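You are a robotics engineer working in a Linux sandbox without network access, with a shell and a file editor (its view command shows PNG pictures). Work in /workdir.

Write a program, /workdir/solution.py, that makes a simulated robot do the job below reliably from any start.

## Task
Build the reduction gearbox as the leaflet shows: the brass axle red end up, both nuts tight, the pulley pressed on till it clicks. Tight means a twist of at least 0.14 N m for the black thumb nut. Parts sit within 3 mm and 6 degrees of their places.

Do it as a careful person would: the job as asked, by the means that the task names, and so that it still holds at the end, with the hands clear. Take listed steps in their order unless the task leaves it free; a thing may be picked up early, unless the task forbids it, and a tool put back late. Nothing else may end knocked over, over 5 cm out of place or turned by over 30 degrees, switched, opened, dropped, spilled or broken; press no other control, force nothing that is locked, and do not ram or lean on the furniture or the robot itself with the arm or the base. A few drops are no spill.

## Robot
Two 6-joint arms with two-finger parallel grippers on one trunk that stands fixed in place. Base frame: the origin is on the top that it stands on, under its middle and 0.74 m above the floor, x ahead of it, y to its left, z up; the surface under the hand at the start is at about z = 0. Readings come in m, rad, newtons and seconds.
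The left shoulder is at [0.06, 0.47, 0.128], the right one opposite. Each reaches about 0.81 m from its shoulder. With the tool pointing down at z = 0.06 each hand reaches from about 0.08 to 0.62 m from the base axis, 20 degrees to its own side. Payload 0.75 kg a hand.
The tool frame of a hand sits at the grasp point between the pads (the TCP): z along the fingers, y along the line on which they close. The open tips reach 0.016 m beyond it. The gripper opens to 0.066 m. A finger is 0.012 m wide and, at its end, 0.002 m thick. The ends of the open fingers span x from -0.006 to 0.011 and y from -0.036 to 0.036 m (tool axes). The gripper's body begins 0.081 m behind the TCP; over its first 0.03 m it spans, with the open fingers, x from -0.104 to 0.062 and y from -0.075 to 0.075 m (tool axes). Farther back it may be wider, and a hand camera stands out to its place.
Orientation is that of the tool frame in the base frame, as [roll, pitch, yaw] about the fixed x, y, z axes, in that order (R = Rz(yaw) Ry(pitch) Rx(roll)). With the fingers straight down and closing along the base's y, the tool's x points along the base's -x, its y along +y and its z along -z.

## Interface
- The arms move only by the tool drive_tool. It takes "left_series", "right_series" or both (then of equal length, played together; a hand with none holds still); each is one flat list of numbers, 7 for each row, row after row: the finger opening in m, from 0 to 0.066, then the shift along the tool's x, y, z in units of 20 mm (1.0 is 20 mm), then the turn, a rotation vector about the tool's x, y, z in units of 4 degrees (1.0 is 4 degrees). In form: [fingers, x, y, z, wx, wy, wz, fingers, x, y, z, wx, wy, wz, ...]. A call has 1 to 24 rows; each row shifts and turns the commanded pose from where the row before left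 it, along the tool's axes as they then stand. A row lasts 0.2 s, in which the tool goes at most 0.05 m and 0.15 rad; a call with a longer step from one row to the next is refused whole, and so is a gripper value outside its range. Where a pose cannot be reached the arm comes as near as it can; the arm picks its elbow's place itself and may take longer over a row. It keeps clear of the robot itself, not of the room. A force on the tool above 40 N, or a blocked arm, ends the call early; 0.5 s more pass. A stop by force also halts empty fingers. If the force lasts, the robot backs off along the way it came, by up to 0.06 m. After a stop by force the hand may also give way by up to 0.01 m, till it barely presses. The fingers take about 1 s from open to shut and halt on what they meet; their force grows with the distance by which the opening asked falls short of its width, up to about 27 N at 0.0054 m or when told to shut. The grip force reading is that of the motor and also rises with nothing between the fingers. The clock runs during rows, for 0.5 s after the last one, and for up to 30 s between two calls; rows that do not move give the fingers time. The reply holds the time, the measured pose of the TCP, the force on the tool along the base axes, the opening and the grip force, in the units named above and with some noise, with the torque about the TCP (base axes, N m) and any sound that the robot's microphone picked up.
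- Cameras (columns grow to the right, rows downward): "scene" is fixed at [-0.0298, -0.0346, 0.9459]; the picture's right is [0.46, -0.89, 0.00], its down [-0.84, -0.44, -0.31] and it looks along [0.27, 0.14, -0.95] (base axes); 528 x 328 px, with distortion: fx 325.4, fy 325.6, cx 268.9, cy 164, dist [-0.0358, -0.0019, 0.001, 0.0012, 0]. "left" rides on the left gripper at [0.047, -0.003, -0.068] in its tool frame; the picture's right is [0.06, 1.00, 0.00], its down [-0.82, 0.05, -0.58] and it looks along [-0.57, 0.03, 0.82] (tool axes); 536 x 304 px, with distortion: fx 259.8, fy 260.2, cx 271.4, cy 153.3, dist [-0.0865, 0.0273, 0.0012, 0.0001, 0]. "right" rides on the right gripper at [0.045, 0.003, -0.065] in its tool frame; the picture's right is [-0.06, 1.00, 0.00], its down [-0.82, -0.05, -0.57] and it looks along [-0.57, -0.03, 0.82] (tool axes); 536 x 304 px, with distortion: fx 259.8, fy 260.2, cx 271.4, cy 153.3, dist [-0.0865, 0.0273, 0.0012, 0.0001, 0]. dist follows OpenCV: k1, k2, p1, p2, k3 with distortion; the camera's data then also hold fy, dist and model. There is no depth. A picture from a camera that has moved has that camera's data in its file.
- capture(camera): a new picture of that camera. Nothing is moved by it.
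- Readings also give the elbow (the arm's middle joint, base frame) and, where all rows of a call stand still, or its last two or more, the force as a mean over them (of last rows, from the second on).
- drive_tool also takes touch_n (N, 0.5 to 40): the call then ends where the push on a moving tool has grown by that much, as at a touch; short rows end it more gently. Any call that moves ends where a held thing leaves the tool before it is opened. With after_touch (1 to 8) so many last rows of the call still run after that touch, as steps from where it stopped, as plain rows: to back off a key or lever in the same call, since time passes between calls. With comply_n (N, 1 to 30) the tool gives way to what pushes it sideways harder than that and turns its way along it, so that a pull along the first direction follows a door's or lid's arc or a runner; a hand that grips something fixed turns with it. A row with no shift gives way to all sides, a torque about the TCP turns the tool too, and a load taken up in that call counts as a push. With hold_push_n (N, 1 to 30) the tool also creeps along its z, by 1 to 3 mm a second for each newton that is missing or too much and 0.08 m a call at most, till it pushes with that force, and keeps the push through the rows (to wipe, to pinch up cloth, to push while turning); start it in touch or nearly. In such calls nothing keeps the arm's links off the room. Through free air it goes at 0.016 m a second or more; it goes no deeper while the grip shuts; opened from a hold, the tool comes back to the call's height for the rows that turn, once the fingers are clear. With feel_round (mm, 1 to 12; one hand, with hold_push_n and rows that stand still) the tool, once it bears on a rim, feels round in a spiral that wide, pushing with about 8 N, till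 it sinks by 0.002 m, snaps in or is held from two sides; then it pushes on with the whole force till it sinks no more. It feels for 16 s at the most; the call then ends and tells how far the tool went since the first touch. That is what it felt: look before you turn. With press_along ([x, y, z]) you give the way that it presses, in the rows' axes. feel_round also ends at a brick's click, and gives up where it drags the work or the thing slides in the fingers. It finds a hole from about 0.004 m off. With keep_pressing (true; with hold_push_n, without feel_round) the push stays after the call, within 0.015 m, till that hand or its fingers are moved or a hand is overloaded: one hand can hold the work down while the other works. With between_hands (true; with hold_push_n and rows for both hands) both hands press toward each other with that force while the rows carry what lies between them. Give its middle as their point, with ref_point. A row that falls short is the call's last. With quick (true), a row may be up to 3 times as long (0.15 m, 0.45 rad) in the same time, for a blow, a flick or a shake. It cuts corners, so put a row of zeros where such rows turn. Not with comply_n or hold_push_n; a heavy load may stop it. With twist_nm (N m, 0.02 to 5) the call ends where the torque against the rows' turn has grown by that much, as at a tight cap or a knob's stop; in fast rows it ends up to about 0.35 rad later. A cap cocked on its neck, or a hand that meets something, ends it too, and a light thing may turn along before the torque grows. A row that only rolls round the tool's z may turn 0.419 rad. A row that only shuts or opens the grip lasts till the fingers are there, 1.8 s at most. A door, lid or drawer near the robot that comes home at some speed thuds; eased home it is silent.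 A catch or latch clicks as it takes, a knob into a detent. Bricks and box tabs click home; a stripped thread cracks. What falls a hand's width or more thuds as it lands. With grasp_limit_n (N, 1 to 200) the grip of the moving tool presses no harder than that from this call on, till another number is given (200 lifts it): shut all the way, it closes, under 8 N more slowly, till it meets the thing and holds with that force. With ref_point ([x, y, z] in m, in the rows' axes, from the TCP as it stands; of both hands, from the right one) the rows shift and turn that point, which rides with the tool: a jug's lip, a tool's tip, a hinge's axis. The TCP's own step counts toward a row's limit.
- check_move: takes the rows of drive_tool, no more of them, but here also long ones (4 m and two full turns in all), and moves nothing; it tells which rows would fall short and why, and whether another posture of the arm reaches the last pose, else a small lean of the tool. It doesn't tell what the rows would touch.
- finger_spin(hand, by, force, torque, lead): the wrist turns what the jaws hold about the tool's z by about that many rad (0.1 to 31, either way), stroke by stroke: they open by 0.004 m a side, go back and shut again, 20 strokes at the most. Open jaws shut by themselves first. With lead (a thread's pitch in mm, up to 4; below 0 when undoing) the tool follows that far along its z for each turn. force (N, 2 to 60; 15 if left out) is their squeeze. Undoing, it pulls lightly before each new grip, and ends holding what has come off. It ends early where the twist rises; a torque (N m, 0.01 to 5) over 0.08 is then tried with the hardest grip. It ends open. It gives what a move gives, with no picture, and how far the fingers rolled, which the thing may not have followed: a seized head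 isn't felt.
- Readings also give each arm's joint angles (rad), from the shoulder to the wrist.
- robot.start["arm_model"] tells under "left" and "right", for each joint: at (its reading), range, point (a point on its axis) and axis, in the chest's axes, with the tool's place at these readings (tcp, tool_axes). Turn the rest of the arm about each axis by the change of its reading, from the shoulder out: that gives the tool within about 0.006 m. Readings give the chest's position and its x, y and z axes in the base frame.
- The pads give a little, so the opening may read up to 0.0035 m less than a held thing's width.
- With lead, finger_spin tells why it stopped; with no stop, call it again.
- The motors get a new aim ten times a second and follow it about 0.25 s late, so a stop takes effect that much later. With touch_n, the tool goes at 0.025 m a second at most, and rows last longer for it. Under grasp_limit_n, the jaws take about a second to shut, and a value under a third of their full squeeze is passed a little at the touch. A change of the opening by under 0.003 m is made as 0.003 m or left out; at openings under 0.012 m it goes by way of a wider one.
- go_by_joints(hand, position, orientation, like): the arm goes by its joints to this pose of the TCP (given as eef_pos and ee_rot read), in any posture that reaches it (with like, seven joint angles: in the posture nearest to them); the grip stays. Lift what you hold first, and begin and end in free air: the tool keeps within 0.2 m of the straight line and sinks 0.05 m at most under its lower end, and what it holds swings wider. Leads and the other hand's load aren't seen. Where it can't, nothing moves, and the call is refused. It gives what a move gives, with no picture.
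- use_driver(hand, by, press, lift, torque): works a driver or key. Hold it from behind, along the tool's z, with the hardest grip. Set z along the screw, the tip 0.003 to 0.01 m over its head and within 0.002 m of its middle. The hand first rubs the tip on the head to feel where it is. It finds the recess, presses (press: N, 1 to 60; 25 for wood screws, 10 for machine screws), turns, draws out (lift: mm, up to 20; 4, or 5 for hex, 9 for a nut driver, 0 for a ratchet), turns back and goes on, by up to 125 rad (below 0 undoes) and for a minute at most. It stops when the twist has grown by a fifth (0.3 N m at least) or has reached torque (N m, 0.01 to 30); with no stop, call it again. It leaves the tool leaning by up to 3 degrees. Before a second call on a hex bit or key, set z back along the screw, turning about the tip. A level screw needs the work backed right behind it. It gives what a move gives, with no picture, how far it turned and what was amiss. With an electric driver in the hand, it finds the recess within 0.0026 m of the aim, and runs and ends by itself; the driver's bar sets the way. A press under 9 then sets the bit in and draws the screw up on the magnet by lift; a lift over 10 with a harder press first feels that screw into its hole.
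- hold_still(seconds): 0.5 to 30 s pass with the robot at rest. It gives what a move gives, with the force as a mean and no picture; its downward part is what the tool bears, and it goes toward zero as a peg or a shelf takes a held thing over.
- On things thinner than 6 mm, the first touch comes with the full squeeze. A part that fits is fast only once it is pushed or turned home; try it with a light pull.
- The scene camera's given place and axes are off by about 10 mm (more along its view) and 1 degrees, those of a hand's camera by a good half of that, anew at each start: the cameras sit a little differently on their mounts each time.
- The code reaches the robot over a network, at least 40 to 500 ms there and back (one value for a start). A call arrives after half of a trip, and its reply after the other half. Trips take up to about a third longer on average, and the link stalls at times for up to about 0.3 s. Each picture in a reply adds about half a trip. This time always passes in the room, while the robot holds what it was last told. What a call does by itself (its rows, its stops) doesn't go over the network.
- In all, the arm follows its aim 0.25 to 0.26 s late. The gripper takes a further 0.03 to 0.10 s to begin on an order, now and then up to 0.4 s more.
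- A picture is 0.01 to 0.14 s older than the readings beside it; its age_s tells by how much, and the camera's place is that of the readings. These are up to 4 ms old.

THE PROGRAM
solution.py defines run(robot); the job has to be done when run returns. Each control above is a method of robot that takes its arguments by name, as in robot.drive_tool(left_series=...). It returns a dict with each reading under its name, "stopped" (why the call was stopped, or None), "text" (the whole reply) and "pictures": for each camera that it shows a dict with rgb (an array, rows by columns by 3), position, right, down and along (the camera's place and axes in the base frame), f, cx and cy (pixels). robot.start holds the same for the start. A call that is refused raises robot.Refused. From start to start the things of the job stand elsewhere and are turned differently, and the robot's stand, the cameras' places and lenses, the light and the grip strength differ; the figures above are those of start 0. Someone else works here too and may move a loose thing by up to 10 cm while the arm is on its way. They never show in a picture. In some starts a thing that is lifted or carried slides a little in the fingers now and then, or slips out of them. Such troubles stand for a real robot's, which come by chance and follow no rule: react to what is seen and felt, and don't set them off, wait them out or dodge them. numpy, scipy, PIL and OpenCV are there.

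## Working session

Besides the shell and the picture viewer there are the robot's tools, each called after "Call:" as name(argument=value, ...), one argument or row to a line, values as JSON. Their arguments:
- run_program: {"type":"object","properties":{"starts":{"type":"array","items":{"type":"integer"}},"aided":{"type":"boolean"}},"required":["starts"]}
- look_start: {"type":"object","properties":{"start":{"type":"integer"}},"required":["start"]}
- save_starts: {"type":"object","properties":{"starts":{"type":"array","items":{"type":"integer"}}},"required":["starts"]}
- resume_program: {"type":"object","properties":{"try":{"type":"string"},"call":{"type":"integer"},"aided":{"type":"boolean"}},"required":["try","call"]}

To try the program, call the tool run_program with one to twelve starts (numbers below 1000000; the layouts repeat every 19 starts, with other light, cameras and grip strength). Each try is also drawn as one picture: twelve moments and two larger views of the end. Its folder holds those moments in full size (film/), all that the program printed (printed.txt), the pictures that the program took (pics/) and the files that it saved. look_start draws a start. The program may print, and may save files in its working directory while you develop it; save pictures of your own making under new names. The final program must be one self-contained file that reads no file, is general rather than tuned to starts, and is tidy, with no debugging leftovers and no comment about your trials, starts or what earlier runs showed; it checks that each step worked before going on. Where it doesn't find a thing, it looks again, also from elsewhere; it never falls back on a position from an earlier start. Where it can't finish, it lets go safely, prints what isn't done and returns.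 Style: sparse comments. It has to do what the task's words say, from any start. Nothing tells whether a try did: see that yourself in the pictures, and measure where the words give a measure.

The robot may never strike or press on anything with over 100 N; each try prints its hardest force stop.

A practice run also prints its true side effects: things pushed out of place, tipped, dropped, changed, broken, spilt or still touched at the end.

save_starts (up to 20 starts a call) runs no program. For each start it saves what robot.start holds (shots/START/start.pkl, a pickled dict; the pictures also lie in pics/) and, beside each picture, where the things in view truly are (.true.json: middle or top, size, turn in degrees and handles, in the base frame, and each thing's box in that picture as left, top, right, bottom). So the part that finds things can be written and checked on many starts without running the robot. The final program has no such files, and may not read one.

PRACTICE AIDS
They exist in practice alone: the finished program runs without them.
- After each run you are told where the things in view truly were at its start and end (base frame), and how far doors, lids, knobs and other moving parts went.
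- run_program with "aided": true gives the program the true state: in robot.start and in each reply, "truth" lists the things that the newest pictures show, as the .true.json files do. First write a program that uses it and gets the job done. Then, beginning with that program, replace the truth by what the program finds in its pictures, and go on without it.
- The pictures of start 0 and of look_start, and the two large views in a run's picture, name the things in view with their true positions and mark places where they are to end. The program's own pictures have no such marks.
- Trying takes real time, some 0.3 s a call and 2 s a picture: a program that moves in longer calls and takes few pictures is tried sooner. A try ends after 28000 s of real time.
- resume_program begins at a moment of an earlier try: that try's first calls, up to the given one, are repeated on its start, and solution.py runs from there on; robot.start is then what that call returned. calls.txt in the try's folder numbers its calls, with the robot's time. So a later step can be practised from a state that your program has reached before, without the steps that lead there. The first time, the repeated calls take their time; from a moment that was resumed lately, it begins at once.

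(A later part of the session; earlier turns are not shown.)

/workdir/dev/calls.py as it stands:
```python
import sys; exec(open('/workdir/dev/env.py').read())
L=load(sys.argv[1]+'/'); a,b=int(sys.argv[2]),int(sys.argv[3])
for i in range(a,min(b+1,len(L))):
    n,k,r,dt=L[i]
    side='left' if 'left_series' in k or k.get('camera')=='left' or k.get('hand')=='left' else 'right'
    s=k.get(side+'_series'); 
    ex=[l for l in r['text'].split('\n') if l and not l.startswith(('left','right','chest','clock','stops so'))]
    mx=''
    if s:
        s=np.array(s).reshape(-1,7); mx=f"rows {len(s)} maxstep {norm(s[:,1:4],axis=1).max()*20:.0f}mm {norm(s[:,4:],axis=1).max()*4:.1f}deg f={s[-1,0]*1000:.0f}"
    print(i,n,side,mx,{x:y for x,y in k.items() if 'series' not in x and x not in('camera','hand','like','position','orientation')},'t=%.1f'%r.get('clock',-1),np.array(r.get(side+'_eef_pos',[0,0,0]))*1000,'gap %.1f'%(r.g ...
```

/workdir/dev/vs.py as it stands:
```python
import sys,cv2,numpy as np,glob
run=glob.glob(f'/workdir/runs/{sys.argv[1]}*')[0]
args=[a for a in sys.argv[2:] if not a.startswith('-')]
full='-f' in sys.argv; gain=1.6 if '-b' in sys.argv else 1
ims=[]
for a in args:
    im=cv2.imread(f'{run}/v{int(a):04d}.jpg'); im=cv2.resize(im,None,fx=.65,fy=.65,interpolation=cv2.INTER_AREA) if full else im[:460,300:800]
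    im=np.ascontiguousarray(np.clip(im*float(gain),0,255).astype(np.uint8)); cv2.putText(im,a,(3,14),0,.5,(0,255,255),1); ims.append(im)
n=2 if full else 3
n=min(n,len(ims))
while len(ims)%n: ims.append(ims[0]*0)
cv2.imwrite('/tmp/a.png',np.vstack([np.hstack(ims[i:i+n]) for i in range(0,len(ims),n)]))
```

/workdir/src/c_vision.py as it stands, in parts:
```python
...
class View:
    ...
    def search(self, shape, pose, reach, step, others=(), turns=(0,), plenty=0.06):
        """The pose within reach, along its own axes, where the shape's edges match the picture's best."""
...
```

```bash
cd /workdir && python dev/calls.py 025_start9 286 302; echo; python dev/calls.py 025_start2 412 426; ls runs/025_start0 | grep -v '^v0\|^ck_'; grep -n -i "slip\|slid" runs/025_start*/calls.txt | head -20
```

```text
286 capture left  {} t=-1.0 [0 0 0] gap 0.0 gf None None None 
287 drive_tool left rows 10 maxstep 39mm 6.5deg f=66 {} t=462.1 [235.1 290.1 129.7] gap 65.6 gf 0.0 [1.4, -1.1, 0.4] None []
288 capture left  {} t=-1.0 [0 0 0] gap 0.0 gf None None None 
289 drive_tool left rows 1 maxstep 0mm 0.0deg f=18 {} t=463.9 [234.8 290.3 129.7] gap 18.0 gf 0.0 [-0.4, -0.3, -0.1] None []
290 drive_tool left rows 7 maxstep 12mm 0.7deg f=18 {} t=465.9 [232.7 291.9  93.4] gap 18.0 gf 0.1 [-0.6, 1.0, -0.2] None []
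291 capture left  {} t=-1.0 [0 0 0] gap 0.0 gf None None None 
292 drive_tool left rows 8 maxstep 13mm 0.7deg f=18 {} t=468.5 [231.2 291.3  53.4] gap 18.0 gf 0.1 [-0.3, 0.3, 0.0] None []
293 capture left  {} t=-1.0 [0 0 0] gap 0.0 gf None None None 
294 drive_tool left rows 3 maxstep 9mm 0.6deg f=18 {} t=470.1 [231.4 291.3  47.7] gap 18.0 gf 0.1 [-1.3, 0.8, 0.8] None []
295 capture left  {} t=-1.0 [0 0 0] gap 0.0 gf None None None 
296 drive_tool left rows 1 maxstep 0mm 0.0deg f=0 {'grasp_limit_n': 200} t=471.4 [231.5 291.3  47.8] gap 4.8 gf 29.0 [-0.5, 0.2, -0.1] None []
297 drive_tool left rows 7 maxstep 11mm 0.5deg f=0 {} t=473.5 [233.4 291.1  78.8] gap 4.8 gf 28.6 [1.2, 0.1, 0.0] None []
298 capture left  {} t=-1.0 [0 0 0] gap 0.0 gf None None None 
299 drive_tool left rows 7 maxstep 24mm 0.7deg f=0 {} t=475.9 [234.1 291.7 154.2] gap 4.8 gf 29.1 [1.3, -1.0, -0.1] None []
300 drive_tool left rows 24 maxstep 11mm 5.7deg f=0 {} t=477.8 [224.5 240.1 158.5] gap 0.0 gf 21.9 [-0.8, 1.6, -1.8] stopped in row 6 (left hand): the held thing left the tool; the commanded pose is now the measured one ['heard: thud', 'stopped in row 6 (left hand): the held thing left the tool; the commanded pose is now the measured one']
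301 drive_tool left rows 1 maxstep 0mm 0.0deg f=14 {} t=478.9 [224.9 239.6 158.5] gap 14.0 gf 0.1 [1.2, -1.0, 0.7] None []
302 drive_tool left rows 4 maxstep 15mm 1.8deg f=14 {} t=480.3 [224.6 239.8 173.1] gap 14.0 gf 0.0 [0.7, 0.2, 0.2] None []

412 drive_tool right rows 12 maxstep 19mm 1.3deg f=30 {} t=585.7 [ 288.5 -172.9   40.5] gap 30.0 gf 0.0 [-0.5, -0.4, -1.1] None []
413 capture right  {} t=-1.0 [0 0 0] gap 0.0 gf None None None 
414 drive_tool right rows 5 maxstep 15mm 1.1deg f=30 {} t=587.5 [ 292.6 -170.2   27.5] gap 30.0 gf 0.0 [-1.1, -1.1, -1.3] None []
415 capture right  {} t=-1.0 [0 0 0] gap 0.0 gf None None None 
416 drive_tool right rows 3 maxstep 13mm 1.3deg f=30 {} t=589.0 [ 293.  -171.1   23.2] gap 30.0 gf 0.1 [-0.2, -0.4, -2.0] None []
417 capture right  {} t=-1.0 [0 0 0] gap 0.0 gf None None None 
418 drive_tool right rows 1 maxstep 0mm 0.0deg f=0 {'grasp_limit_n': 200} t=590.4 [ 294.4 -170.    23.2] gap 14.3 gf 32.3 [1.3, 0.1, 0.3] None []
419 drive_tool right rows 7 maxstep 16mm 1.5deg f=0 {} t=592.4 [ 296.9 -166.8   54.9] gap 14.3 gf 32.0 [2.5, 2.5, -0.1] None []
420 capture right  {} t=-1.0 [0 0 0] gap 0.0 gf None None None 
421 drive_tool right rows 7 maxstep 30mm 1.5deg f=0 {} t=594.7 [ 296.7 -165.7  135.5] gap 14.3 gf 32.3 [-0.2, -0.7, -0.1] None []
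422 drive_tool right rows 11 maxstep 22mm 5.2deg f=0 {} t=597.5 [258.3 -13.2 167.7] gap 14.5 gf 32.5 [1.2, 1.2, 1.0] None []
423 capture right  {} t=-1.0 [0 0 0] gap 0.0 gf None None None 
424 drive_tool right rows 12 maxstep 9mm 6.9deg f=0 {} t=601.0 [277.9  14.3 147.5] gap 0.0 gf 25.0 [-0.1, 1.2, -0.2] stopped in row 11 (right hand): the held thing left the tool; the commanded pose is now the measured one ['stopped in row 11 (right hand): the held thing left the tool; the commanded pose is now the measured one']
425 drive_tool right rows 1 maxstep 0mm 0.0deg f=14 {} t=602.2 [277.8  14.3 147.5] gap 14.0 gf 0.0 [-0.2, 0.7, -0.3] None ['heard: thud, thud']
426 drive_tool right rows 5 maxstep 14mm 1.3deg f=14 {} t=603.8 [278.8  15.8 163.6] gap 14.0 gf 0.1 [2.6, 5.0, 0.1] None []
calls.txt
film
film.png
log.pkl
pics
printed.txt
samples.pkl
solution.py
```

```bash
cd /workdir && awk -F'[][]' '$2>=145 && $2<=165' runs/025_start9/printed.txt | cut -c1-190; echo; awk -F'[][]' '$2>=385 && $2<=407' runs/025_start3/printed.txt | cut -c1-190; echo; grep -h "inspect" runs/025_start*/printed.txt | cut -c1-130 | sort -k3,4 -s | awk '{$1="";print}' | head -100
```

```text
[146] held 4.80 0.63 0.49 moved [ 0.1 -0.1 -0.1] up [ 0.1 -0. ] est [226.1 373.2  34.9] true [231, 373] foot 35 tilt 0
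[149] held 4.80 0.65 0.48 moved [ 0.2  0.1 -0. ] up [-0.1 -0. ] est [192.4 103.  127.5] true [192, 102] foot 127 tilt 6
[149] bed 0.78 1.00 [-0.1 -0.5  0.  -0.1 -0.   0. ] at [196.7  77.5   0. ] true [199, 77] foot 0 tilt 0
[152] held 4.80 0.63 0.49 moved [ 0.  -0.1 -0.1] up [-0.1 -0.1] est [187.9 102.   79. ] true [190, 102] foot 79 tilt 0
[152] bed 0.75 0.47 [ 1.1  0.2  0.1 -0.1 -0.1 -0.1] at [197.3  76.5   0.1] true [199, 77] foot 0 tilt 0
[154] held 4.80 0.85 0.46 moved [ 0.4  0.1 -0. ] up [-0.6 -0.2] est [187.9 102.6  47. ] true [190, 102] foot 47 tilt 1
[154] bed 0.78 0.51 [-1.   0.2 -0.2  0.1  0.1  0. ] at [197.2  77.5  -0.1] true [199, 77] foot 0 tilt 0
[156] held 4.80 0.83 0.46 moved [ 0.1  0.  -0.1] up [-0.5 -0.3] est [188.5 101.3  39.7] true [191, 101] foot 39 tilt 0
[156] bed 0.79 0.51 [ 0.  -0.1  0.2 -0.  -0.   0. ] at [197.1  77.4   0.1] true [199, 77] foot 0 tilt 0
[157] hover [0. 0.] [-0.7 -0.6  2.4]
[158] hover [0. 0.] [0.2 0.3 2.3]
[159]   down 0.00 [ 1.2 -0.6  0.3] [-0.3 -0.8 -0.4] 
[160]   down -2.50 [ 1.4 -0.5 -0.9] [0.2 0.3 0.7] 
[161]   down -5.00 [ 0.9 -0.3 -4.7] [ 0.7 -1.9  0.9] 
[162] lower 2.34 [ 0.9 -0.7  3.5] [ 0.   0.3 -1.1] 
[163] lower -2 [ 0.9 -0.6  0.7] [0.1 0.  0.3] 
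[164] held 4.80 0.75 0.43 moved [-4.1  0.4  3.6] up [ 0.5 -0.6] est [189.6  96.1  19.2] true [190, 100] foot 22 tilt 1
[164] bed 0.79 0.45 [-0.1 -0.4  0.4  0.  -0.1  0. ] at [196.6  77.3   0.5] true [199, 77] foot 0 tilt 0
[164] lowered [ 5.2  0.1 -3.2]
[164] TROUBLE the steel axle did not go down 

[385] held 11.80 0.84 0.61 moved [-0.1 -0.   0. ] up [-15.3  -0. ] est [179.8 -12.  147.9] true [183, -12] foot 145 tilt 12
[385] bed 0.77 1.00 [0.3 0.6 0.3 0.1 0.  0.1] at [170.7  12.2   0.3] true [175, 11] foot 0 tilt 0
[387] held 11.80 0.90 0.61 moved [-0.   0.   0.1] up [-15.3  -0. ] est [178.6  13.8 120.6] true [182, 13] foot 120 tilt 1
[387] bed 0.76 0.82 [-0.  -0.2  0.2  0.1  0.   0. ] at [170.7  12.    0.2] true [175, 11] foot 0 tilt 0
[389] held 11.80 0.91 0.61 moved [-0. -0.  0.] up [-15.3  -0.1] est [177.8  13.8  89.1] true [182, 13] foot 88 tilt 1
[389] bed 0.75 0.90 [-0.1  0.2  0.   0.   0.  -0. ] at [170.5  12.1   0.2] true [175, 11] foot 0 tilt 0
[391] held 11.80 0.91 0.61 moved [-0. -0.  0.] up [-15.3  -0.1] est [178.9  14.1  82.9] true [183, 13] foot 82 tilt 0
[391] bed 0.74 0.85 [ 0.1  0.  -0.1 -0.   0.  -0. ] at [170.6  12.2   0.2] true [175, 11] foot 0 tilt 0
[392] hover [0. 0.] [-0.2 -0.7  1.7]
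[393] hover [0. 0.] [1.5 1.8 5.7]
[394] hover [0. 0.] [2.1 2.4 5. ]
[395]   down 0.00 [-0.2 -1.8 -1.7] [-0.3 -2.4 -0.2] 
[396]   down -2.50 [ 0.4 -1.5 -3.3] [ 1.1 -1.8 -1.1] 
[397]   down -5.00 [ 0.3 -1.1 -6.8] [-0.7  0.9 -0.5] 
[398] lower 30.20 [-0.1 -1.8 28.1] [-0.6  0.3 -0.1] 
[399] lower 25.20 [-0.5 -2.9 23.4] [ 0.  -0.3 -0.7] 
[400] lower 20.20 [-0.1 -2.1 18.6] [ 0.  -1.   0.8] 
[401] lower 15.20 [ 0.3 -1.1 14.7] [-1.  -0.2 -0.9] 
[402] lower 10.20 [ 0.4 -1.   9.3] [-0.9  0.8  0.1] 
[403] lower 5.20 [ 0.2 -1.1  3.8] [-0.8  0.6  0. ] 
[404] lower 0.20 [-0.2 -1.1  0.5] [-0.1  0.8  0.1] 
[405] lower -2 [-0.  -0.8  0.4] [-1.1 -0.5  2.2] 
[406] held 11.80 0.64 0.58 moved [ 2.7  1.  -3.6] up [-20.   -0.4] est [179.   10.6  37.2] true [182, 13] foot 34 tilt 0
[406] bed 0.61 0.55 [ 0.3  0.1 -0.2  0.   0.1  0.1] at [170.9  12.4  -0. ] true [175, 11] foot 0 tilt 0
[406] lowered [-1.4 -4.5  3.4]
[406] TROUBLE the short collar did not go down 

 inspect brass axle 0.79 0.80 [-0.1 0.2 0.1] true [311, -53] foot 22 tilt 0
 inspect brass axle 0.74 0.80 [ 0.1 -0.1 -0.7] true [140, 15] foot 22 tilt 0
 inspect brass axle 0.80 0.84 [ 0.2 -0.2 1.3] true [300, 36] foot 22 tilt 0
 inspect brass axle 0.29 0.86 [-0.1 0. 5.8] true [286, -83] foot 22 tilt 90
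 inspect brass axle 0.84 0.84 [-0.1 0. 1.8] true [215, 23] foot 22 tilt 0
 inspect brass axle 0.73 0.78 [ 0.1 -0.1 -1.4] true [158, 67] foot 22 tilt 1
 inspect brass axle 0.80 0.80 [-0.1 -0.1 -0.6] true [295, -12] foot 22 tilt 0
 inspect brass axle 0.78 0.80 [ 0.1 0. -0.7] true [396, 306] foot 22 tilt 0
 inspect bridge plate 0.95 0.58 [-0.3 -0. 0.5] true [311, -12] foot 67 tilt 0
 inspect bridge plate 0.92 0.64 [-0.5 -0.2 0.6] true [125, -26] foot 67 tilt 0
 inspect bridge plate 0.97 0.45 [ 0.7 -0. 0.6] true [312, -3] foot 67 tilt 0
 inspect green gear 0.75 0.65 [-0.1 -0.1 0.6] true [310, -54] foot 52 tilt 0
 inspect green gear 0.83 0.91 [ 0.1 -0.3 0.1] true [141, 14] foot 52 tilt 0
 inspect green gear 0.86 0.89 [-0.1 0. 0.6] true [300, 35] foot 52 tilt 0
 inspect green gear 0.83 0.93 [ 0.3 1.1 -0. ] true [215, 25] foot 52 tilt 0
 inspect green gear 0.83 0.91 [0.2 0.6 0.3] true [159, 66] foot 52 tilt 0
 inspect green gear 0.85 0.75 [-0.1 -0. 0.8] true [294, -13] foot 52 tilt 0
 inspect green gear 0.85 0.90 [ 0.2 0.2 -0.2] true [396, 306] foot 52 tilt 0
 inspect long collar 0.84 0.70 [-0.2 -0. 0.3] true [310, -53] foot 34 tilt 0
 inspect long collar 0.81 0.53 [-0.2 0.2 -0.5] true [139, 15] foot 34 tilt 0
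 inspect long collar 0.91 0.54 [-0.1 0.1 -0.3] true [299, 36] foot 34 tilt 0
 inspect long collar 0.87 0.67 [0.2 0.1 1.2] true [287, -53] foot 34 tilt 0
 inspect long collar 0.89 0.52 [ 0.2 -0. 0.1] true [215, 23] foot 34 tilt 0
 inspect long collar 0.92 0.76 [-0.1 -0.4 1. ] true [159, 67] foot 34 tilt 0
 inspect long collar 0.81 0.67 [-0.1 0.1 -0.3] true [295, -12] foot 34 tilt 0
 inspect long collar 0.82 0.76 [-0.1 -0.5 0.8] true [396, 307] foot 34 tilt 0
 inspect motor 0.73 0.86 [ 1.3 -0.8 8.7] true [274, 44] foot 19 tilt 4
 inspect motor 0.75 0.77 [-0.1 0.6 -0.6] true [122, -6] foot 6 tilt 0
 inspect motor 0.77 0.75 [-0.1 -0.6 -1. ] true [248, -73] foot 6 tilt 1
 inspect motor 0.79 0.64 [ 0.2 -0.3 -0.7] true [179, 128] foot 6 tilt 0
 inspect motor 0.80 0.77 [-0.6 0.5 -0.7] true [311, 44] foot 6 tilt 0
 inspect motor 0.80 0.77 [ 0.6 -0.4 -0.6] true [255, 75] foot 6 tilt 0
 inspect motor 0.80 0.75 [-0.2 0.7 -1.7] true [295, 85] foot 6 tilt 0
 inspect motor 0.83 0.76 [-0.2 0.1 -3.3] true [105, -76] foot 6 tilt 0
 inspect motor 0.83 0.77 [-0.4 0.4 0.6] true [330, -56] foot 6 tilt 0
 inspect motor 0.84 0.77 [-0.3 -0.2 0.3] true [445, 390] foot 6 tilt 0
 inspect pulley 0.90 1.00 [ 0.3 0. -0.9] true [141, 13] foot 77 tilt 0
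 inspect short collar 0.57 0.57 [-0.4 -0.7 -0. ] true [311, -19] foot 34 tilt 0
 inspect short collar 0.69 0.79 [ 0.4 0.8 -0.4] true [127, -18] foot 34 tilt 0
 inspect short collar 0.79 0.79 [0.6 0.2 1. ] true [310, 3] foot 34 tilt 0
 inspect short collar 0.68 0.45 [-0.5 0.1 -7.8] true [282, -18] foot 34 tilt 0
 inspect short collar 0.78 0.74 [ 0.2 -0.4 0. ] true [182, 13] foot 34 tilt 0
 inspect short collar 0.84 0.76 [ 0.9 -0.5 1.5] true [193, 70] foot 34 tilt 0
 inspect short collar 0.58 0.47 [ 0.2 0.9 -6.9] true [295, 23] foot 34 tilt 0
 inspect short collar 0.72 0.76 [ 0.1 -0.2 0.7] true [413, 337] foot 34 tilt 0
 inspect steel axle 0.77 0.77 [-0. -0.1 -0.4] true [218, -74] foot 22 tilt 0
 inspect steel axle 0.68 0.81 [0. 0.1 1.6] true [311, 14] foot 22 tilt 1
 inspect steel axle 0.63 0.78 [-0.1 0. -1.2] true [311, -18] foot 22 tilt 0
 inspect steel axle 0.76 0.77 [ 0. -0.2 0.6] true [116, -48] foot 22 tilt 0
 inspect steel axle 0.67 0.78 [ 0.2 -0.1 0.2] true [127, -18] foot 22 tilt 0
 inspect steel axle 0.77 0.78 [ 0.1 0.1 -0. ] true [320, -28] foot 22 tilt 0
 inspect steel axle 0.74 0.77 [ 0. -0.1 -0.4] true [311, 3] foot 22 tilt 0
 inspect steel axle 0.72 0.78 [-0.2 0. -0.6] true [278, 14] foot 22 tilt 0
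 inspect steel axle 0.80 0.78 [-0.1 0.2 -0.3] true [282, -18] foot 22 tilt 0
 inspect steel axle 0.90 0.80 [-0.1 0.1 1.8] true [151, 3] foot 22 tilt 0
 inspect steel axle 0.80 0.78 [0.1 0.1 0.9] true [182, 13] foot 22 tilt 0
 inspect steel axle 0.84 0.78 [ 0.2 -0.1 0.4] true [225, 72] foot 22 tilt 0
 inspect steel axle 0.86 0.77 [ 0.2 -0.1 0.1] true [193, 70] foot 22 tilt 1
 inspect steel axle 0.85 0.77 [-0.2 -0.1 0.3] true [295, 55] foot 22 tilt 0
 inspect steel axle 0.80 0.77 [-0.2 -0.1 0.2] true [295, 23] foot 22 tilt 0
 inspect steel axle 0.74 0.77 [-0.3 -0.1 1. ] true [430, 364] foot 22 tilt 0
 inspect steel axle 0.78 0.80 [0.2 0. 2. ] true [414, 336] foot 22 tilt 1
 inspect steel axle 0.83 0.77 [-0.1 0. 0.1] true [190, 100] foot 22 tilt 1
 inspect steel axle 0.66 0.74 [-0. 0. -1.3] true [201, 70] foot 22 tilt 0
 inspect thumb nut 0.79 1.00 [-0.5 -0.1 -1.5] true [311, 73] foot 73 tilt 0
 inspect thumb nut 0.82 1.00 [-0.3 0.3 -0.9] true [99, -105] foot 73 tilt 0
 inspect thumb nut 0.80 1.00 [ 0.5 0.1 -1.1] true [154, 53] foot 73 tilt 0
 inspect white gear 0.98 0.77 [-0.2 -0.1 0.2] true [311, 14] foot 34 tilt 0
 inspect white gear 0.99 0.82 [0.3 0.1 0.6] true [116, -47] foot 34 tilt 0
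 inspect white gear 0.98 0.55 [-0.2 -0.5 0.3] true [321, -28] foot 34 tilt 0
 inspect white gear 0.97 0.84 [-0.1 -0.1 -0.2] true [151, 3] foot 34 tilt 0
 inspect white gear 0.97 0.72 [0.3 0.1 0.6] true [226, 72] foot 34 tilt 0
 inspect white gear 0.97 0.85 [ 0. -0.3 -0. ] true [295, 55] foot 34 tilt 0
 inspect white gear 0.97 0.82 [-0.4 0. 0.3] true [430, 365] foot 34 tilt 0
 inspect yellow gear 0.96 0.67 [0.1 0.1 0.1] true [311, -19] foot 43 tilt 0
 inspect yellow gear 0.92 0.86 [-0.4 -0.4 0.3] true [128, -18] foot 43 tilt 0
 inspect yellow gear 0.94 0.87 [ 0.4 0.5 -1.3] true [310, 4] foot 43 tilt 0
 inspect yellow gear 0.95 0.94 [ 0.9 0.1 -0.2] true [183, 13] foot 43 tilt 0
 inspect yellow gear 0.92 0.89 [-0.5 -0.3 -0.1] true [194, 70] foot 43 tilt 0
 inspect yellow gear 0.94 0.91 [-0.4 -0.3 -0.7] true [295, 23] foot 43 tilt 0
 inspect yellow gear 0.95 0.89 [-0.3 -0.5 -0.8] true [413, 337] foot 43 tilt 0
```

```bash
cd /workdir && cat > /tmp/h.py <<'E'
import re,glob,numpy as np
for f in sorted(glob.glob('/workdir/runs/025_start*/printed.txt')):
    kind=None;prev=''
    for l in open(f):
        m=re.search(r"kind='([a-z ]+)'",l)
        if m: kind=m.group(1)
        m=re.search(r'^\[(\d+)\] held (\S+) (\S+) (\S+) moved \[(.*?)\] up \[(.*?)\] est \[(.*?)\] true (.*)',l)
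        if m:
            mv=np.array(m.group(5).split(),float)
            if np.linalg.norm(mv)>1.3 or float(m.group(3))<0.5: print(f.split('/')[-2][4:],kind,l.strip()[:150])
E
python /tmp/h.py | cut -c1-170 | head -70
```

```text
start0 motor [102] held 22.60 0.80 0.75 moved [-0.   0.1  3.3] up [-7.6 -0.3] est [193.6 -55.6 136.1] true [190, -56] foot 135 tilt 3
start0 steel axle [188] held 4.70 0.60 0.55 moved [-1.6  0.  -0.5] up [-5.  -0.1] est [220.5 -78.1  26.2] true [218, -76] foot 24 tilt 3
start1 steel axle [148] held 4.70 0.75 0.43 moved [-4.9  0.2  4.6] up [ 2.1 -0.1] est [311.4  12.   17.7] true [311, 14] foot 22 tilt 0
start1 steel axle [151] held 4.70 0.65 0.44 moved [ 5.1 -0.6 -6.5] up [2. 0.] est [282.    8.3 130. ] true [285, 10] foot 127 tilt 6
start1 steel axle [173] held 4.70 0.82 0.41 moved [-2.8  0.7  2.5] up [ 3.4 -0.7] est [305.1  11.6  22.5] true [311, 14] foot 22 tilt 1
start1 steel axle [211] held 4.70 0.67 0.47 moved [-3.2 -1.2 -3.1] up [-1.6  0.4] est [307.1 -23.8  25.9] true [311, -19] foot 22 tilt 1
start1 green gear [470] held 14.40 0.78 0.66 moved [ 0.9 -0.   3. ] up [-15.    0.1] est [303.  -57.5 131.7] true [308, -56] foot 130 tilt 1
start12 steel axle [134] held 4.70 0.72 0.38 moved [-1.2  0.4 -0.4] up [ 2.2 -0.3] est [122.5 -21.  128.6] true [126, -24] foot 127 tilt 3
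start12 steel axle [148] held 4.70 0.68 0.27 moved [-6.6  1.2  6.7] up [ 8.9 -0.4] est [119.  -41.8  16.1] true [116, -48] foot 22 tilt 0
start12 steel axle [151] held 4.70 0.76 0.36 moved [ 4.9 -1.  -2.7] up [ 1.5 -0.2] est [124.1 -20.6 126.5] true [126, -24] foot 129 tilt 3
start12 steel axle [165] held 4.70 0.88 0.29 moved [-1.  -0.2 -2.9] up [ 4.4 -0.2] est [113.6 -46.7  23.2] true [116, -48] foot 23 tilt 1
start12 steel axle [201] held 4.70 0.74 0.36 moved [-3.6  0.4  3.2] up [ 4.2 -0.4] est [126.4 -18.6  19.2] true [127, -18] foot 22 tilt 0
start12 brass axle [236] held 4.70 0.68 0.40 moved [-3.5  0.3  3.4] up [ 1.6 -0.2] est [139.5  13.4  18.6] true [140, 15] foot 22 tilt 0
start13 steel axle [147] held 4.70 0.74 0.52 moved [-1.3  0.1 -0.4] up [-5.4 -0.1] est [324.  -23.8  23.5] true [320, -28] foot 22 tilt 0
start13 steel axle [181] held 4.60 0.86 0.37 moved [-2.   0.  -3.1] up [ 5.4 -0.3] est [313.6   5.6  26.2] true [311, 3] foot 22 tilt 1
start13 brass axle [224] held 4.60 0.73 0.42 moved [-5.   0.1  4.4] up [ 2.3 -0.4] est [305.2  36.3  18.5] true [300, 36] foot 22 tilt 1
start13 thumb nut [567] held 20.50 0.93 0.66 moved [1.  0.4 1. ] up [5.5 0.2] est [343.1 -79.6  81.1] true [339, -84] foot 79 tilt 0
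start13 thumb nut [1039] held 20.50 0.85 0.67 moved [-1.4 -0.  -1.6] up [-10.2  -1.5] est [331.9 -86.2  84.9] true [329, -91] foot 85 tilt 0
start2 motor [84] held 22.50 0.58 0.82 moved [0.1 0.4 4.4] up [19.1 -1.4] est [175.3 424.7  25.7] true [178, 426] foot 23 tilt 25
start2 motor [87] held 22.50 0.77 0.73 moved [-5.7  0.5 -4.1] up [34.5 -1.9] est [285.   45.  144.9] true [278, 44] foot 136 tilt 36
start2 steel axle [182] held 4.60 0.62 0.39 moved [-4.8  0.5  4.6] up [ 2.2 -0.5] est [280.5   9.8  18.2] true [278, 14] foot 22 tilt 1
start2 steel axle [207] held 4.60 0.74 0.54 moved [-1.3 -0.4 -0.2] up [-6.2  0.2] est [282.7 -20.   79.1] true [283, -19] foot 78 tilt 2
start2 brass axle [257] held 4.50 0.75 0.56 moved [-5.5  0.7  5.7] up [-7.4 -0.1] est [289.8 -58.6  17.9] true [287, -53] foot 22 tilt 2
start2 brass axle [281] held 4.70 0.75 0.65 moved [11.1 -0.6 -7.6] up [-13.9  -0.3] est [284.3 -47.   36.1] true [286, -53] foot 34 tilt 8
start2 brass axle [285] held 4.60 0.77 0.74 moved [ 8.5 -0.1 -3.4] up [-32.6   0.2] est [286.  -50.5  33.4] true [288, -59] foot 33 tilt 18
start2 brass axle [288] held 4.60 0.70 0.70 moved [-11.8   1.4   7.5] up [-26.3  -0.8] est [293.2 -66.2  21.8] true [286, -52] foot 22 tilt 2
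start2 short collar [396] held 11.60 0.59 0.61 moved [ 2.  -0.3 -1.8] up [-11.7  -0. ] est [281.1 -16.7  36.8] true [283, -18] foot 34 tilt 0
start2 white gear [420] held 14.30 0.93 0.62 moved [ 1.6 -0.1 -0. ] up [0.1 0.1] est [ 296.3 -168.1   32.8] true [297, -167] foot 31 tilt 1
start2 white gear [423] held 14.50 0.84 0.67 moved [0.2 0.  5.8] up [-0.4  0.2] est [258.3 -13.3 140.1] true [259, -12] foot 137 tilt 5
start3 steel axle [145] held 4.60 0.74 0.46 moved [-5.   0.   5.7] up [ 0.6 -0.4] est [147.4  -0.4  18.4] true [151, 3] foot 22 tilt 1
start3 steel axle [164] held 4.60 0.68 0.57 moved [ 8.2  0.3 -5.5] up [-9.2 -0.6] est [144.6   9.6  35.8] true [151, 4] foot 34 tilt 4
start3 steel axle [204] held 4.50 0.85 0.37 moved [-4.6 -0.4  4.3] up [1.9 0.1] est [180.5  11.4  19.6] true [182, 13] foot 22 tilt 1
start3 brass axle [273] held 4.60 0.70 0.46 moved [-4.1  0.1  2.9] up [ 1.3 -0.5] est [213.7  22.1  20.3] true [215, 23] foot 22 tilt 0
start3 brass axle [281] held 4.60 0.77 0.47 moved [ 1.3  0.2 -0.1] up [-1.  -0.2] est [212.2  26.6  48.2] true [217, 26] foot 50 tilt 0
start3 brass axle [293] held 4.60 0.75 0.47 moved [-3.5  0.2  2.8] up [-0.  -0.5] est [208.5  20.4  20.2] true [215, 24] foot 24 tilt 2
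start3 long collar [357] held 11.70 0.65 0.54 moved [ 3.1  1.  -3.5] up [-10.7  -1. ] est [208.4  21.8  38.2] true [215, 23] foot 36 tilt 1
start3 short collar [406] held 11.80 0.64 0.58 moved [ 2.7  1.  -3.6] up [-20.   -0.4] est [179.   10.6  37.2] true [182, 13] foot 34 tilt 0
start3 short collar [443] held 11.80 0.70 0.58 moved [ 3.7  0.5 -2.2] up [-29.6  -0.4] est [179.5   9.4  36.8] true [182, 14] foot 34 tilt 0
start3 short collar [446] held 11.80 0.89 0.61 moved [-4.5 -0.6  3.9] up [-16.   -0.3] est [178.2 -14.2 148.4] true [182, -14] foot 146 tilt 11
start3 short collar [467] held 11.80 0.65 0.61 moved [ 3.4  0.9 -4. ] up [-22.4  -0.7] est [179.1  10.4  37.4] true [182, 14] foot 34 tilt 0
start5 steel axle [212] held 4.60 0.87 0.42 moved [-4.4  0.4  2.5] up [ 2.4 -0.4] est [227.   70.4  20.4] true [225, 72] foot 22 tilt 0
start5 steel axle [220] held 4.60 0.82 0.48 moved [ 3.9 -0.2 -3.5] up [ 1.1 -0.2] est [225.3  81.1  50.5] true [225, 77] foot 48 tilt 2
start5 steel axle [269] held 4.40 0.79 0.43 moved [-1.9 -0.1 -0.5] up [ 2.7 -0.2] est [195.7  71.1  23.9] true [194, 69] foot 22 tilt 2
start5 brass axle [306] held 4.60 0.60 0.48 moved [-4.1 -0.1  1.9] up [ 2.  -0.1] est [162.1  67.5  21.4] true [158, 66] foot 22 tilt 1
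start5 long collar [353] held 11.80 0.54 0.52 moved [ 3.   0.3 -3.5] up [-8.5 -0.7] est [156.4  70.8  37.5] true [159, 66] foot 34 tilt 0
start5 short collar [405] held 11.80 0.64 0.77 moved [-0.7 -0.2 -2.2] up [27.8  0. ] est [194.3  72.1  37.6] true [193, 70] foot 34 tilt 0
start7 steel axle [143] held 4.60 0.78 0.46 moved [-6.   1.   4.9] up [ 1.5 -1. ] est [293.2  49.2  18.1] true [295, 55] foot 22 tilt 1
start7 steel axle [214] held 4.50 0.82 0.40 moved [-5.4  0.5  3.8] up [ 3.9 -0.6] est [293.2  18.1  19.3] true [295, 22] foot 22 tilt 1
start7 short collar [353] held 11.80 0.40 0.58 moved [0.3 0.1 0.2] up [-9.   0.2] est [291.2  21.3  34.4] true [294, 22] foot 34 tilt 1
start8 steel axle [160] held 4.60 0.67 0.36 moved [-4.3  0.   4.6] up [ 2.3 -0.2] est [437.6 362.2  18.7] true [430, 364] foot 22 tilt 0
start8 steel axle [197] held 4.50 0.75 0.40 moved [-1.4 -0.1 -0.6] up [ 1.9 -0.2] est [419.  337.7  23.3] true [414, 337] foot 22 tilt 2
start8 brass axle [232] held 4.60 0.71 0.41 moved [-5.5 -0.1  5.6] up [ 1.3 -0.3] est [400.2 301.8  17.5] true [396, 306] foot 22 tilt 0
start8 brass axle [238] held 4.60 0.75 0.44 moved [ 1.4 -0.1  0. ] up [-0.2 -0.2] est [397.3 307.1  77.7] true [392, 307] foot 82 tilt 0
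start8 brass axle [251] held 4.60 0.71 0.41 moved [-1.4 -0.  -0.7] up [ 1.4 -0.3] est [402.1 305.   22. ] true [395, 307] foot 25 tilt 2
start8 long collar [294] held 11.60 0.65 0.51 moved [ 1.9 -0.  -4.4] up [ 3.3 -0.4] est [398.1 306.6  38.9] true [397, 306] foot 34 tilt 1
start8 short collar [345] held 11.80 0.47 0.63 moved [ 2.2  0.7 -2.5] up [-21.8   0.3] est [415.2 335.4  37.3] true [414, 337] foot 34 tilt 1
start8 bridge plate [521] held 23.40 0.89 0.72 moved [0.5 0.  1.3] up [-15.9  -0.1] est [420.8 346.6 153.1] true [419, 346] foot 116 tilt 22
start9 motor [122] held 22.40 0.47 0.73 moved [-0.2 -0.1 -0.1] up [-15.7  -0.5] est [177.3 129.   14.7] true [180, 128] foot 15 tilt 0
start9 steel axle [164] held 4.80 0.75 0.43 moved [-4.1  0.4  3.6] up [ 0.5 -0.6] est [189.6  96.1  19.2] true [190, 100] foot 22 tilt 1
start9 steel axle [181] held 4.80 0.59 0.58 moved [-10.4   0.7  -6.9] up [ 2.2 -0.3] est [193.2  89.5  38.3] true [190, 102] foot 34 tilt 4
start9 steel axle [189] held 4.80 0.56 0.51 moved [-1.8  0.3  5.1] up [ 9.  -0.1] est [190.2  95.1  20.9] true [186, 109] foot 22 tilt 8
start9 steel axle [191] held 4.80 0.57 0.46 moved [ 6.  -0.1 -6.5] up [ 3.4 -0.3] est [186.6 105.4  26.2] true [186, 111] foot 22 tilt 11
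start9 steel axle [194] held 4.80 0.74 0.50 moved [ 9.8 -0.7  6. ] up [-1.8 -0.4] est [193.7 102.1 129. ] true [193, 101] foot 129 tilt 6
start9 steel axle [208] held 4.80 0.69 0.46 moved [-5.6  0.4  5. ] up [ 0.  -0.7] est [189.8  95.   17.4] true [190, 101] foot 22 tilt 0
start9 steel axle [225] held 4.80 0.77 0.61 moved [10.6  0.1 -4.5] up [-12.7  -0.4] est [187.8 104.8  32.9] true [191, 100] foot 33 tilt 11
start9 steel axle [229] held 4.80 0.71 0.69 moved [ 7.5 -0.1 -4.7] up [-26.5  -0.2] est [188.1 103.4  33.4] true [192, 98] foot 33 tilt 13
start9 steel axle [273] held 4.60 0.65 0.34 moved [-0.1 -0.3 -7.2] up [5.6 0.2] est [199.   70.4  30.1] true [201, 70] foot 22 tilt 1
```

```bash
cd /workdir && awk -F'[][]' '$2>=70 && $2<=135' runs/025_start2/printed.txt | cut -c1-150 | head -70
```

```text
[70] calib right [ 0.6  0.2 -0.6 -1.5  0.7 -2.  -0.  -0.   0.  -0.  -0.   0. ] [-0.5 -0.2 -0.7 -0.1 -0.  -0. ]
[70] calib left [ 0.7 -0.6  0.3 -1.5  0.   0.5 -0.   0.   0.   0.1  0.   0. ] [ 0.4 -0.3 -0.4  0.1 -0.1  0. ]
[70]   found bed [280.3 -11.9] 15
[70]   found bridge plate [414.2  -0.9] 9
[70]   found rack [227.9 283.3] 4
[70]   found green gear [157.4 152.4] 5
[70]   found yellow gear [163.6 237.6] 1
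[70]   found pulley [ 190.8 -164.4] 7
[70]   found white gear [ 293.1 -170.8] 5
[70]   found thumb nut [ 284.5 -230.7] 7
[70]   found thumb nut [  69.9 -142.9] 6
[70]   found short collar [213.1 157.9] 8
[70]   found long collar [318.2 153.1] 12
[70]   found motor [174.1 423.7] 3
[70]   found steel axle [227.8 321.3] 0
[70]   found steel axle [227.9 283.3] 0
[70]   found brass axle [228.1 245.3] 0
[70] === plan Step(kind='motor', x=-55.0, seat=6, mouth=22) 5.39 left [-0.4 -0.3  2.6  0.   1.  -0.1]
[74] sees motor 0.58 1.00 [ 0.2 -2.2 -0.1 -0.1 -0.   0.2] in tool [ -2.3  -3.9 134. ] true [177, 426] foot 0 tilt 0
[76] settled 1 [ 0.1 -1.7  0.2] [-0.6 -0.8  0.1]
[77] sees motor 0.61 1.00 [ 1.   3.6 -0.1  0.2  0.1 16.2] in tool [-13.    5.4  63.2] true [177, 426] foot 0 tilt 0
[78] settled 1 [-0.7 -1.1  1.4] [-1.  -0.4  0.6]
[79] sees motor 0.66 1.00 [-0.5 -0.3  0.  -0.1 -0.1  5.2] in tool [-4.8  0.8 32. ] true [177, 426] foot 0 tilt 0
[80] settled 1 [-0.8 -0.3 -0.1] [ 0.1 -0.8 -0.7]
[81] sees motor 0.69 1.00 [-0.1 -0.1  0.1 -0.2  0.   0.3] in tool [-3.3  0.5 25.9] true [177, 426] foot 0 tilt 0
[82] shut 22.50 31.90 [-0.4 -0.2  0.8]
[84] held 22.50 0.58 0.82 moved [0.1 0.4 4.4] up [19.1 -1.4] est [175.3 424.7  25.7] true [178, 426] foot 23 tilt 25
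[87] held 22.50 0.77 0.73 moved [-5.7  0.5 -4.1] up [34.5 -1.9] est [285.   45.  144.9] true [278, 44] foot 136 tilt 36
[87] bed 0.78 0.99 [-0.6  0.   0.3  0.1  0.1  0. ] at [280.3 -11.3   0.3] true [281, -11] foot 0 tilt 0
[90] held 22.50 0.80 0.73 moved [-0.   0.   0.1] up [34.4 -2. ] est [273.5  42.   69.5] true [274, 45] foot 68 tilt 4
[90] bed 0.67 0.47 [ 1.5  1.2  0.8  0.1 -0.1  0.1] at [281.7 -12.7   0.8] true [281, -11] foot 0 tilt 0
[92] held 22.50 0.81 0.73 moved [-0.  -0.   0.1] up [34.4 -1.9] est [272.5  42.9  34.2] true [273, 46] foot 33 tilt 5
[92] bed 0.65 0.42 [-0.1  0.2 -0.  -0.   0.   0. ] at [281.8 -12.6   0.7] true [281, -11] foot 0 tilt 0
[94] held 22.50 0.81 0.73 moved [-0.  0.  0.] up [34.4 -1.9] est [274.   40.4  26.7] true [274, 43] foot 26 tilt 4
[94] bed 0.61 0.41 [ 0.1  0.6 -0.2  0.   0.   0.1] at [282.4 -12.6   0.5] true [281, -11] foot 0 tilt 0
[95] hover [0. 0.] [2.1 0.7 5.3]
[96] hover [0. 0.] [ 0.4 -0.2  3.6]
[97]   down 0.00 [-1.6  0.5 -0.3] [0.2 0.9 0. ] 
[98]   down -2.50 [-0.3  0.3 -0.4] [ 0.7 -0.2  0.4] 
[99]   down -5.00 [ 0.5 -0.  -2.1] [ 1.5 -1.4 -0.6] 
[100] held 22.50 0.82 0.73 moved [-0.  0.  0.] up [34.5 -1.9] est [274.2  41.2  20.4] true [274, 44] foot 19 tilt 4
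[101] hover [0. 0.] [-1.3  0.1  0.2]
[102] hover [0. 0.] [-0.6  0.2  1.7]
[103] hover [0. 0.] [-0.2  0.4  3.4]
[104]   down 0.00 [-1.  -0.2  1.1] [-0.2  0.8 -1.4] 
[105]   down -2.50 [-0.5  0.1 -1. ] [-0.8 -0.1  0.1] 
[106]   down -5.00 [ 0.5 -0.  -2.2] [-0.5 -2.2  0.8] 
[107] held 22.50 0.80 0.73 moved [ 0.  0. -0.] up [34.5 -1.9] est [274.3  40.8  19.8] true [274, 44] foot 19 tilt 4
[108] hover [0.2 0. ] [-0.2 -1.4  2.1]
[109] hover [0.2 0. ] [-0.4  0.9  2. ]
[110] hover [0.2 0. ] [-0.6 -0.5  2.2]
[111]   down 0.00 [-0.5 -0.4  1.5] [-1.7  1.7  0.3] 
[112]   down -2.50 [-0.6 -0.5 -0.9] [-0.2  0.3 -1.1] 
[113]   down -5.00 [ 1.6  0.3 -1.9] [-0.4  0.3  0.1] 
[114] held 22.50 0.81 0.73 moved [-0.  0. -0.] up [34.5 -2. ] est [274.7  40.   20.3] true [275, 43] foot 19 tilt 4
[115] hover [0.5 0.2] [1.2 0.8 3.4]
[116] hover [0.5 0.2] [ 0.2 -0.9  2.4]
[117] hover [0.5 0.2] [2.4 0.5 5. ]
[118]   down 0.00 [0.1 0.  1. ] [-1.  -0.2 -0.8] 
[119]   down -2.50 [ 1.  -0.2 -0.6] [ 0.  -0.5 -0.5] 
[120]   down -5.00 [ 1.5  0.6 -1.6] [-0.9 -0.8  1.6] 
[121] held 22.50 0.81 0.73 moved [-0.  0. -0.] up [34.6 -1.9] est [275.2  40.1  20.6] true [275, 43] foot 20 tilt 4
[122] hover [0.2 0.8] [-0.2  0.8  2.4]
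[123]   down 0.00 [ 0.2 -0.5  2.7] [-1.2  1.5 -0.7] 
[124] held 22.50 0.80 0.73 moved [ 0.1 -0.   0. ] up [34.5 -1.9] est [273.6  41.1  24.8] true [274, 44] foot 24 tilt 4
[125] hover [0.2 1. ] [-0.2  0.2  3.1]
[126] hover [0.2 1. ] [0.2 0.2 3.2]
[127] hover [0.2 1. ] [-0.5  0.9  2.4]
[128]   down 0.00 [1.1 0.5 1.4] [-0.2  0.7 -1.1] 
[129]   down -2.50 [ 0.5  0.6 -0.7] [-0.4  0.6 -0.4] 
```

```bash
cd /workdir && python dev/vs.py 025_start2 81 84 87 420 423 90 -b; python dev/calls.py 025_start2 80 88
```

```text
80 drive_tool left rows 3 maxstep 8mm 0.5deg f=36 {} t=145.7 [180.2 426.2  24.8] gap 36.0 gf 0.1 [0.1, -0.8, -0.7] None []
81 capture left  {} t=-1.0 [0 0 0] gap 0.0 gf None None None 
82 drive_tool left rows 1 maxstep 0mm 0.0deg f=0 {'grasp_limit_n': 200} t=146.9 [180.6 426.4  24.7] gap 22.5 gf 31.9 [-1.2, -1.4, 0.5] None []
83 drive_tool left rows 7 maxstep 10mm 0.5deg f=0 {} t=149.1 [182.3 426.4  55.1] gap 22.5 gf 32.2 [1.4, -1.9, -1.3] None []
84 capture left  {} t=-1.0 [0 0 0] gap 0.0 gf None None None 
85 drive_tool left rows 8 maxstep 20mm 0.8deg f=0 {} t=151.6 [181.1 426.  140.9] gap 22.5 gf 32.1 [0.6, -0.6, -1.2] None []
86 drive_tool left rows 15 maxstep 40mm 4.5deg f=0 {} t=155.3 [279.2  42.7 167. ] gap 22.5 gf 31.8 [0.5, -1.1, 0.3] None []
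87 capture left  {} t=-1.0 [0 0 0] gap 0.0 gf None None None 
88 drive_tool left rows 17 maxstep 3mm 7.5deg f=0 {} t=159.7 [271.2  51.4 130.5] gap 22.5 gf 32.1 [-0.8, 0.8, -0.9] None []
```

View /tmp/a.png

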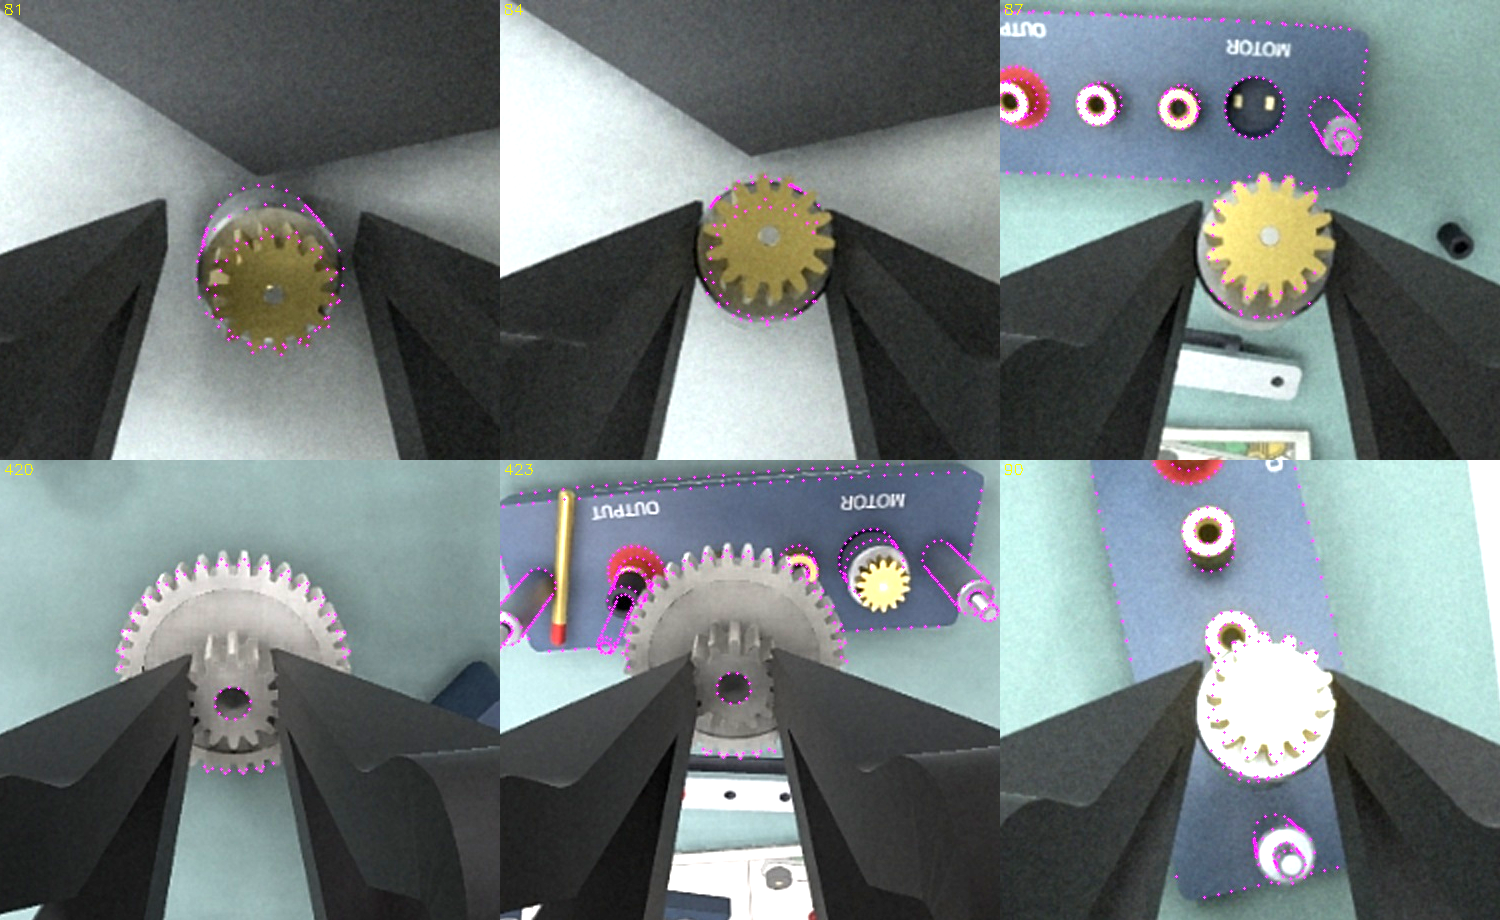

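```bash
cd /workdir && awk -F'[][]' '$2>=545 && $2<=568' runs/025_start5/printed.txt | cut -c1-190; python dev/vs.py 025_start5 560 563 -f -b
```

```text
[546] sees bridge plate 0.98 0.76 [-0.4  0.2  0.2  0.   0.1 -0. ] in tool [  0.3  -1.3 124.6] true [415, 0] foot 12 tilt 0
[548] settled 1 [-0.2  0.5 -2.7] [-2.2  1.9 -0.4]
[549] sees bridge plate 0.93 0.77 [-0.2 -0.3  0.6  0.1  0.1 -0. ] in tool [ 6.6 -1.1 31.6] true [415, 0] foot 12 tilt 0
[550] settled 1 [ 0.2 -0.1  0. ] [-2.6  2.4  0.3]
[551] sees bridge plate 0.92 0.78 [ 0.1  0.1  0.7  0.   0.1 -0. ] in tool [ 4.3 -1.5 21.7] true [415, 0] foot 12 tilt 0
[554] settled 3 [-0.2  0.2 -1.2] [ 0.9  0.3 -1.1]
[555] sees bridge plate 0.91 0.79 [ 0.  -0.2  0.4  0.   0.1  0. ] in tool [ 2.4 -1.1 15.7] true [415, 0] foot 12 tilt 0
[556] shut 23.30 32.80 [ 0.3 -0.4  0.1]
[558] held 23.30 0.85 0.74 moved [ 0.1 -0.  -0. ] up [-15.9  -0.1] est [416.3   1.   41.4] true [416, 0] foot 41 tilt 0
[561] held 23.30 0.90 0.74 moved [-0. -0.  0.] up [-15.9  -0. ] est [200.6  76.4 155.1] true [199, 72] foot 119 tilt 22
[561] bed 0.69 0.70 [-0.6  0.7  0.4  0.  -0.5 -0.1] at [202.   72.4   0.4] true [200, 70] foot 0 tilt 0
[563] held 23.30 0.89 0.74 moved [ 0.1 -0.  -0.1] up [-15.9   0. ] est [202.3  71.5 131.9] true [200, 70] foot 131 tilt 1
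[563] bed 0.00 0.00 [0. 0. 0. 0. 0. 0.] at [202.   72.4   0. ] true [200, 70] foot 0 tilt 0
[563] TROUBLE the bed is not where it was 
[566] held 23.30 0.89 0.74 moved [-0.  0.  0.] up [-15.9   0. ] est [203.7  75.  159. ] true [202, 71] foot 124 tilt 21
[566] bed 0.69 0.69 [ 0.3 -0.   0.5  0.1 -0.4  0.1] at [201.7  72.4   0.5] true [200, 70] foot 0 tilt 0
[568] held 23.30 0.88 0.74 moved [ 0. -0. -0.] up [-15.9   0.1] est [201.6  71.  134.9] true [200, 69] foot 134 tilt 0
[568] bed 0.00 0.00 [0. 0. 0. 0. 0. 0.] at [201.7  72.4   0. ] true [200, 70] foot 0 tilt 0
[568] TROUBLE the bed is not where it was [ WARN:0@0.007] global loadsave.cpp:275 findDecoder imread_('/workdir/runs/025_start5/v0560.jpg'): can't open/read file: check file path/integrity
Traceback (most recent call last):
  File "/workdir/dev/vs.py", line 7, in <module>
    im=cv2.imread(f'{run}/v{int(a):04d}.jpg'); im=cv2.resize(im,None,fx=.65,fy=.65,interpolation=cv2.INTER_AREA) if full else im[:460,300:800]
                                                  ~~~~~~~~~~^^^^^^^^^^^^^^^^^^^^^^^^^^^^^^^^^^^^^^^^^^^^^^^^^^^^
cv2.error: OpenCV(4.12.0) /io/opencv/modules/imgproc/src/resize.cpp:4208: error: (-215:Assertion failed) !ssize.empty() in function 'resize'
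```

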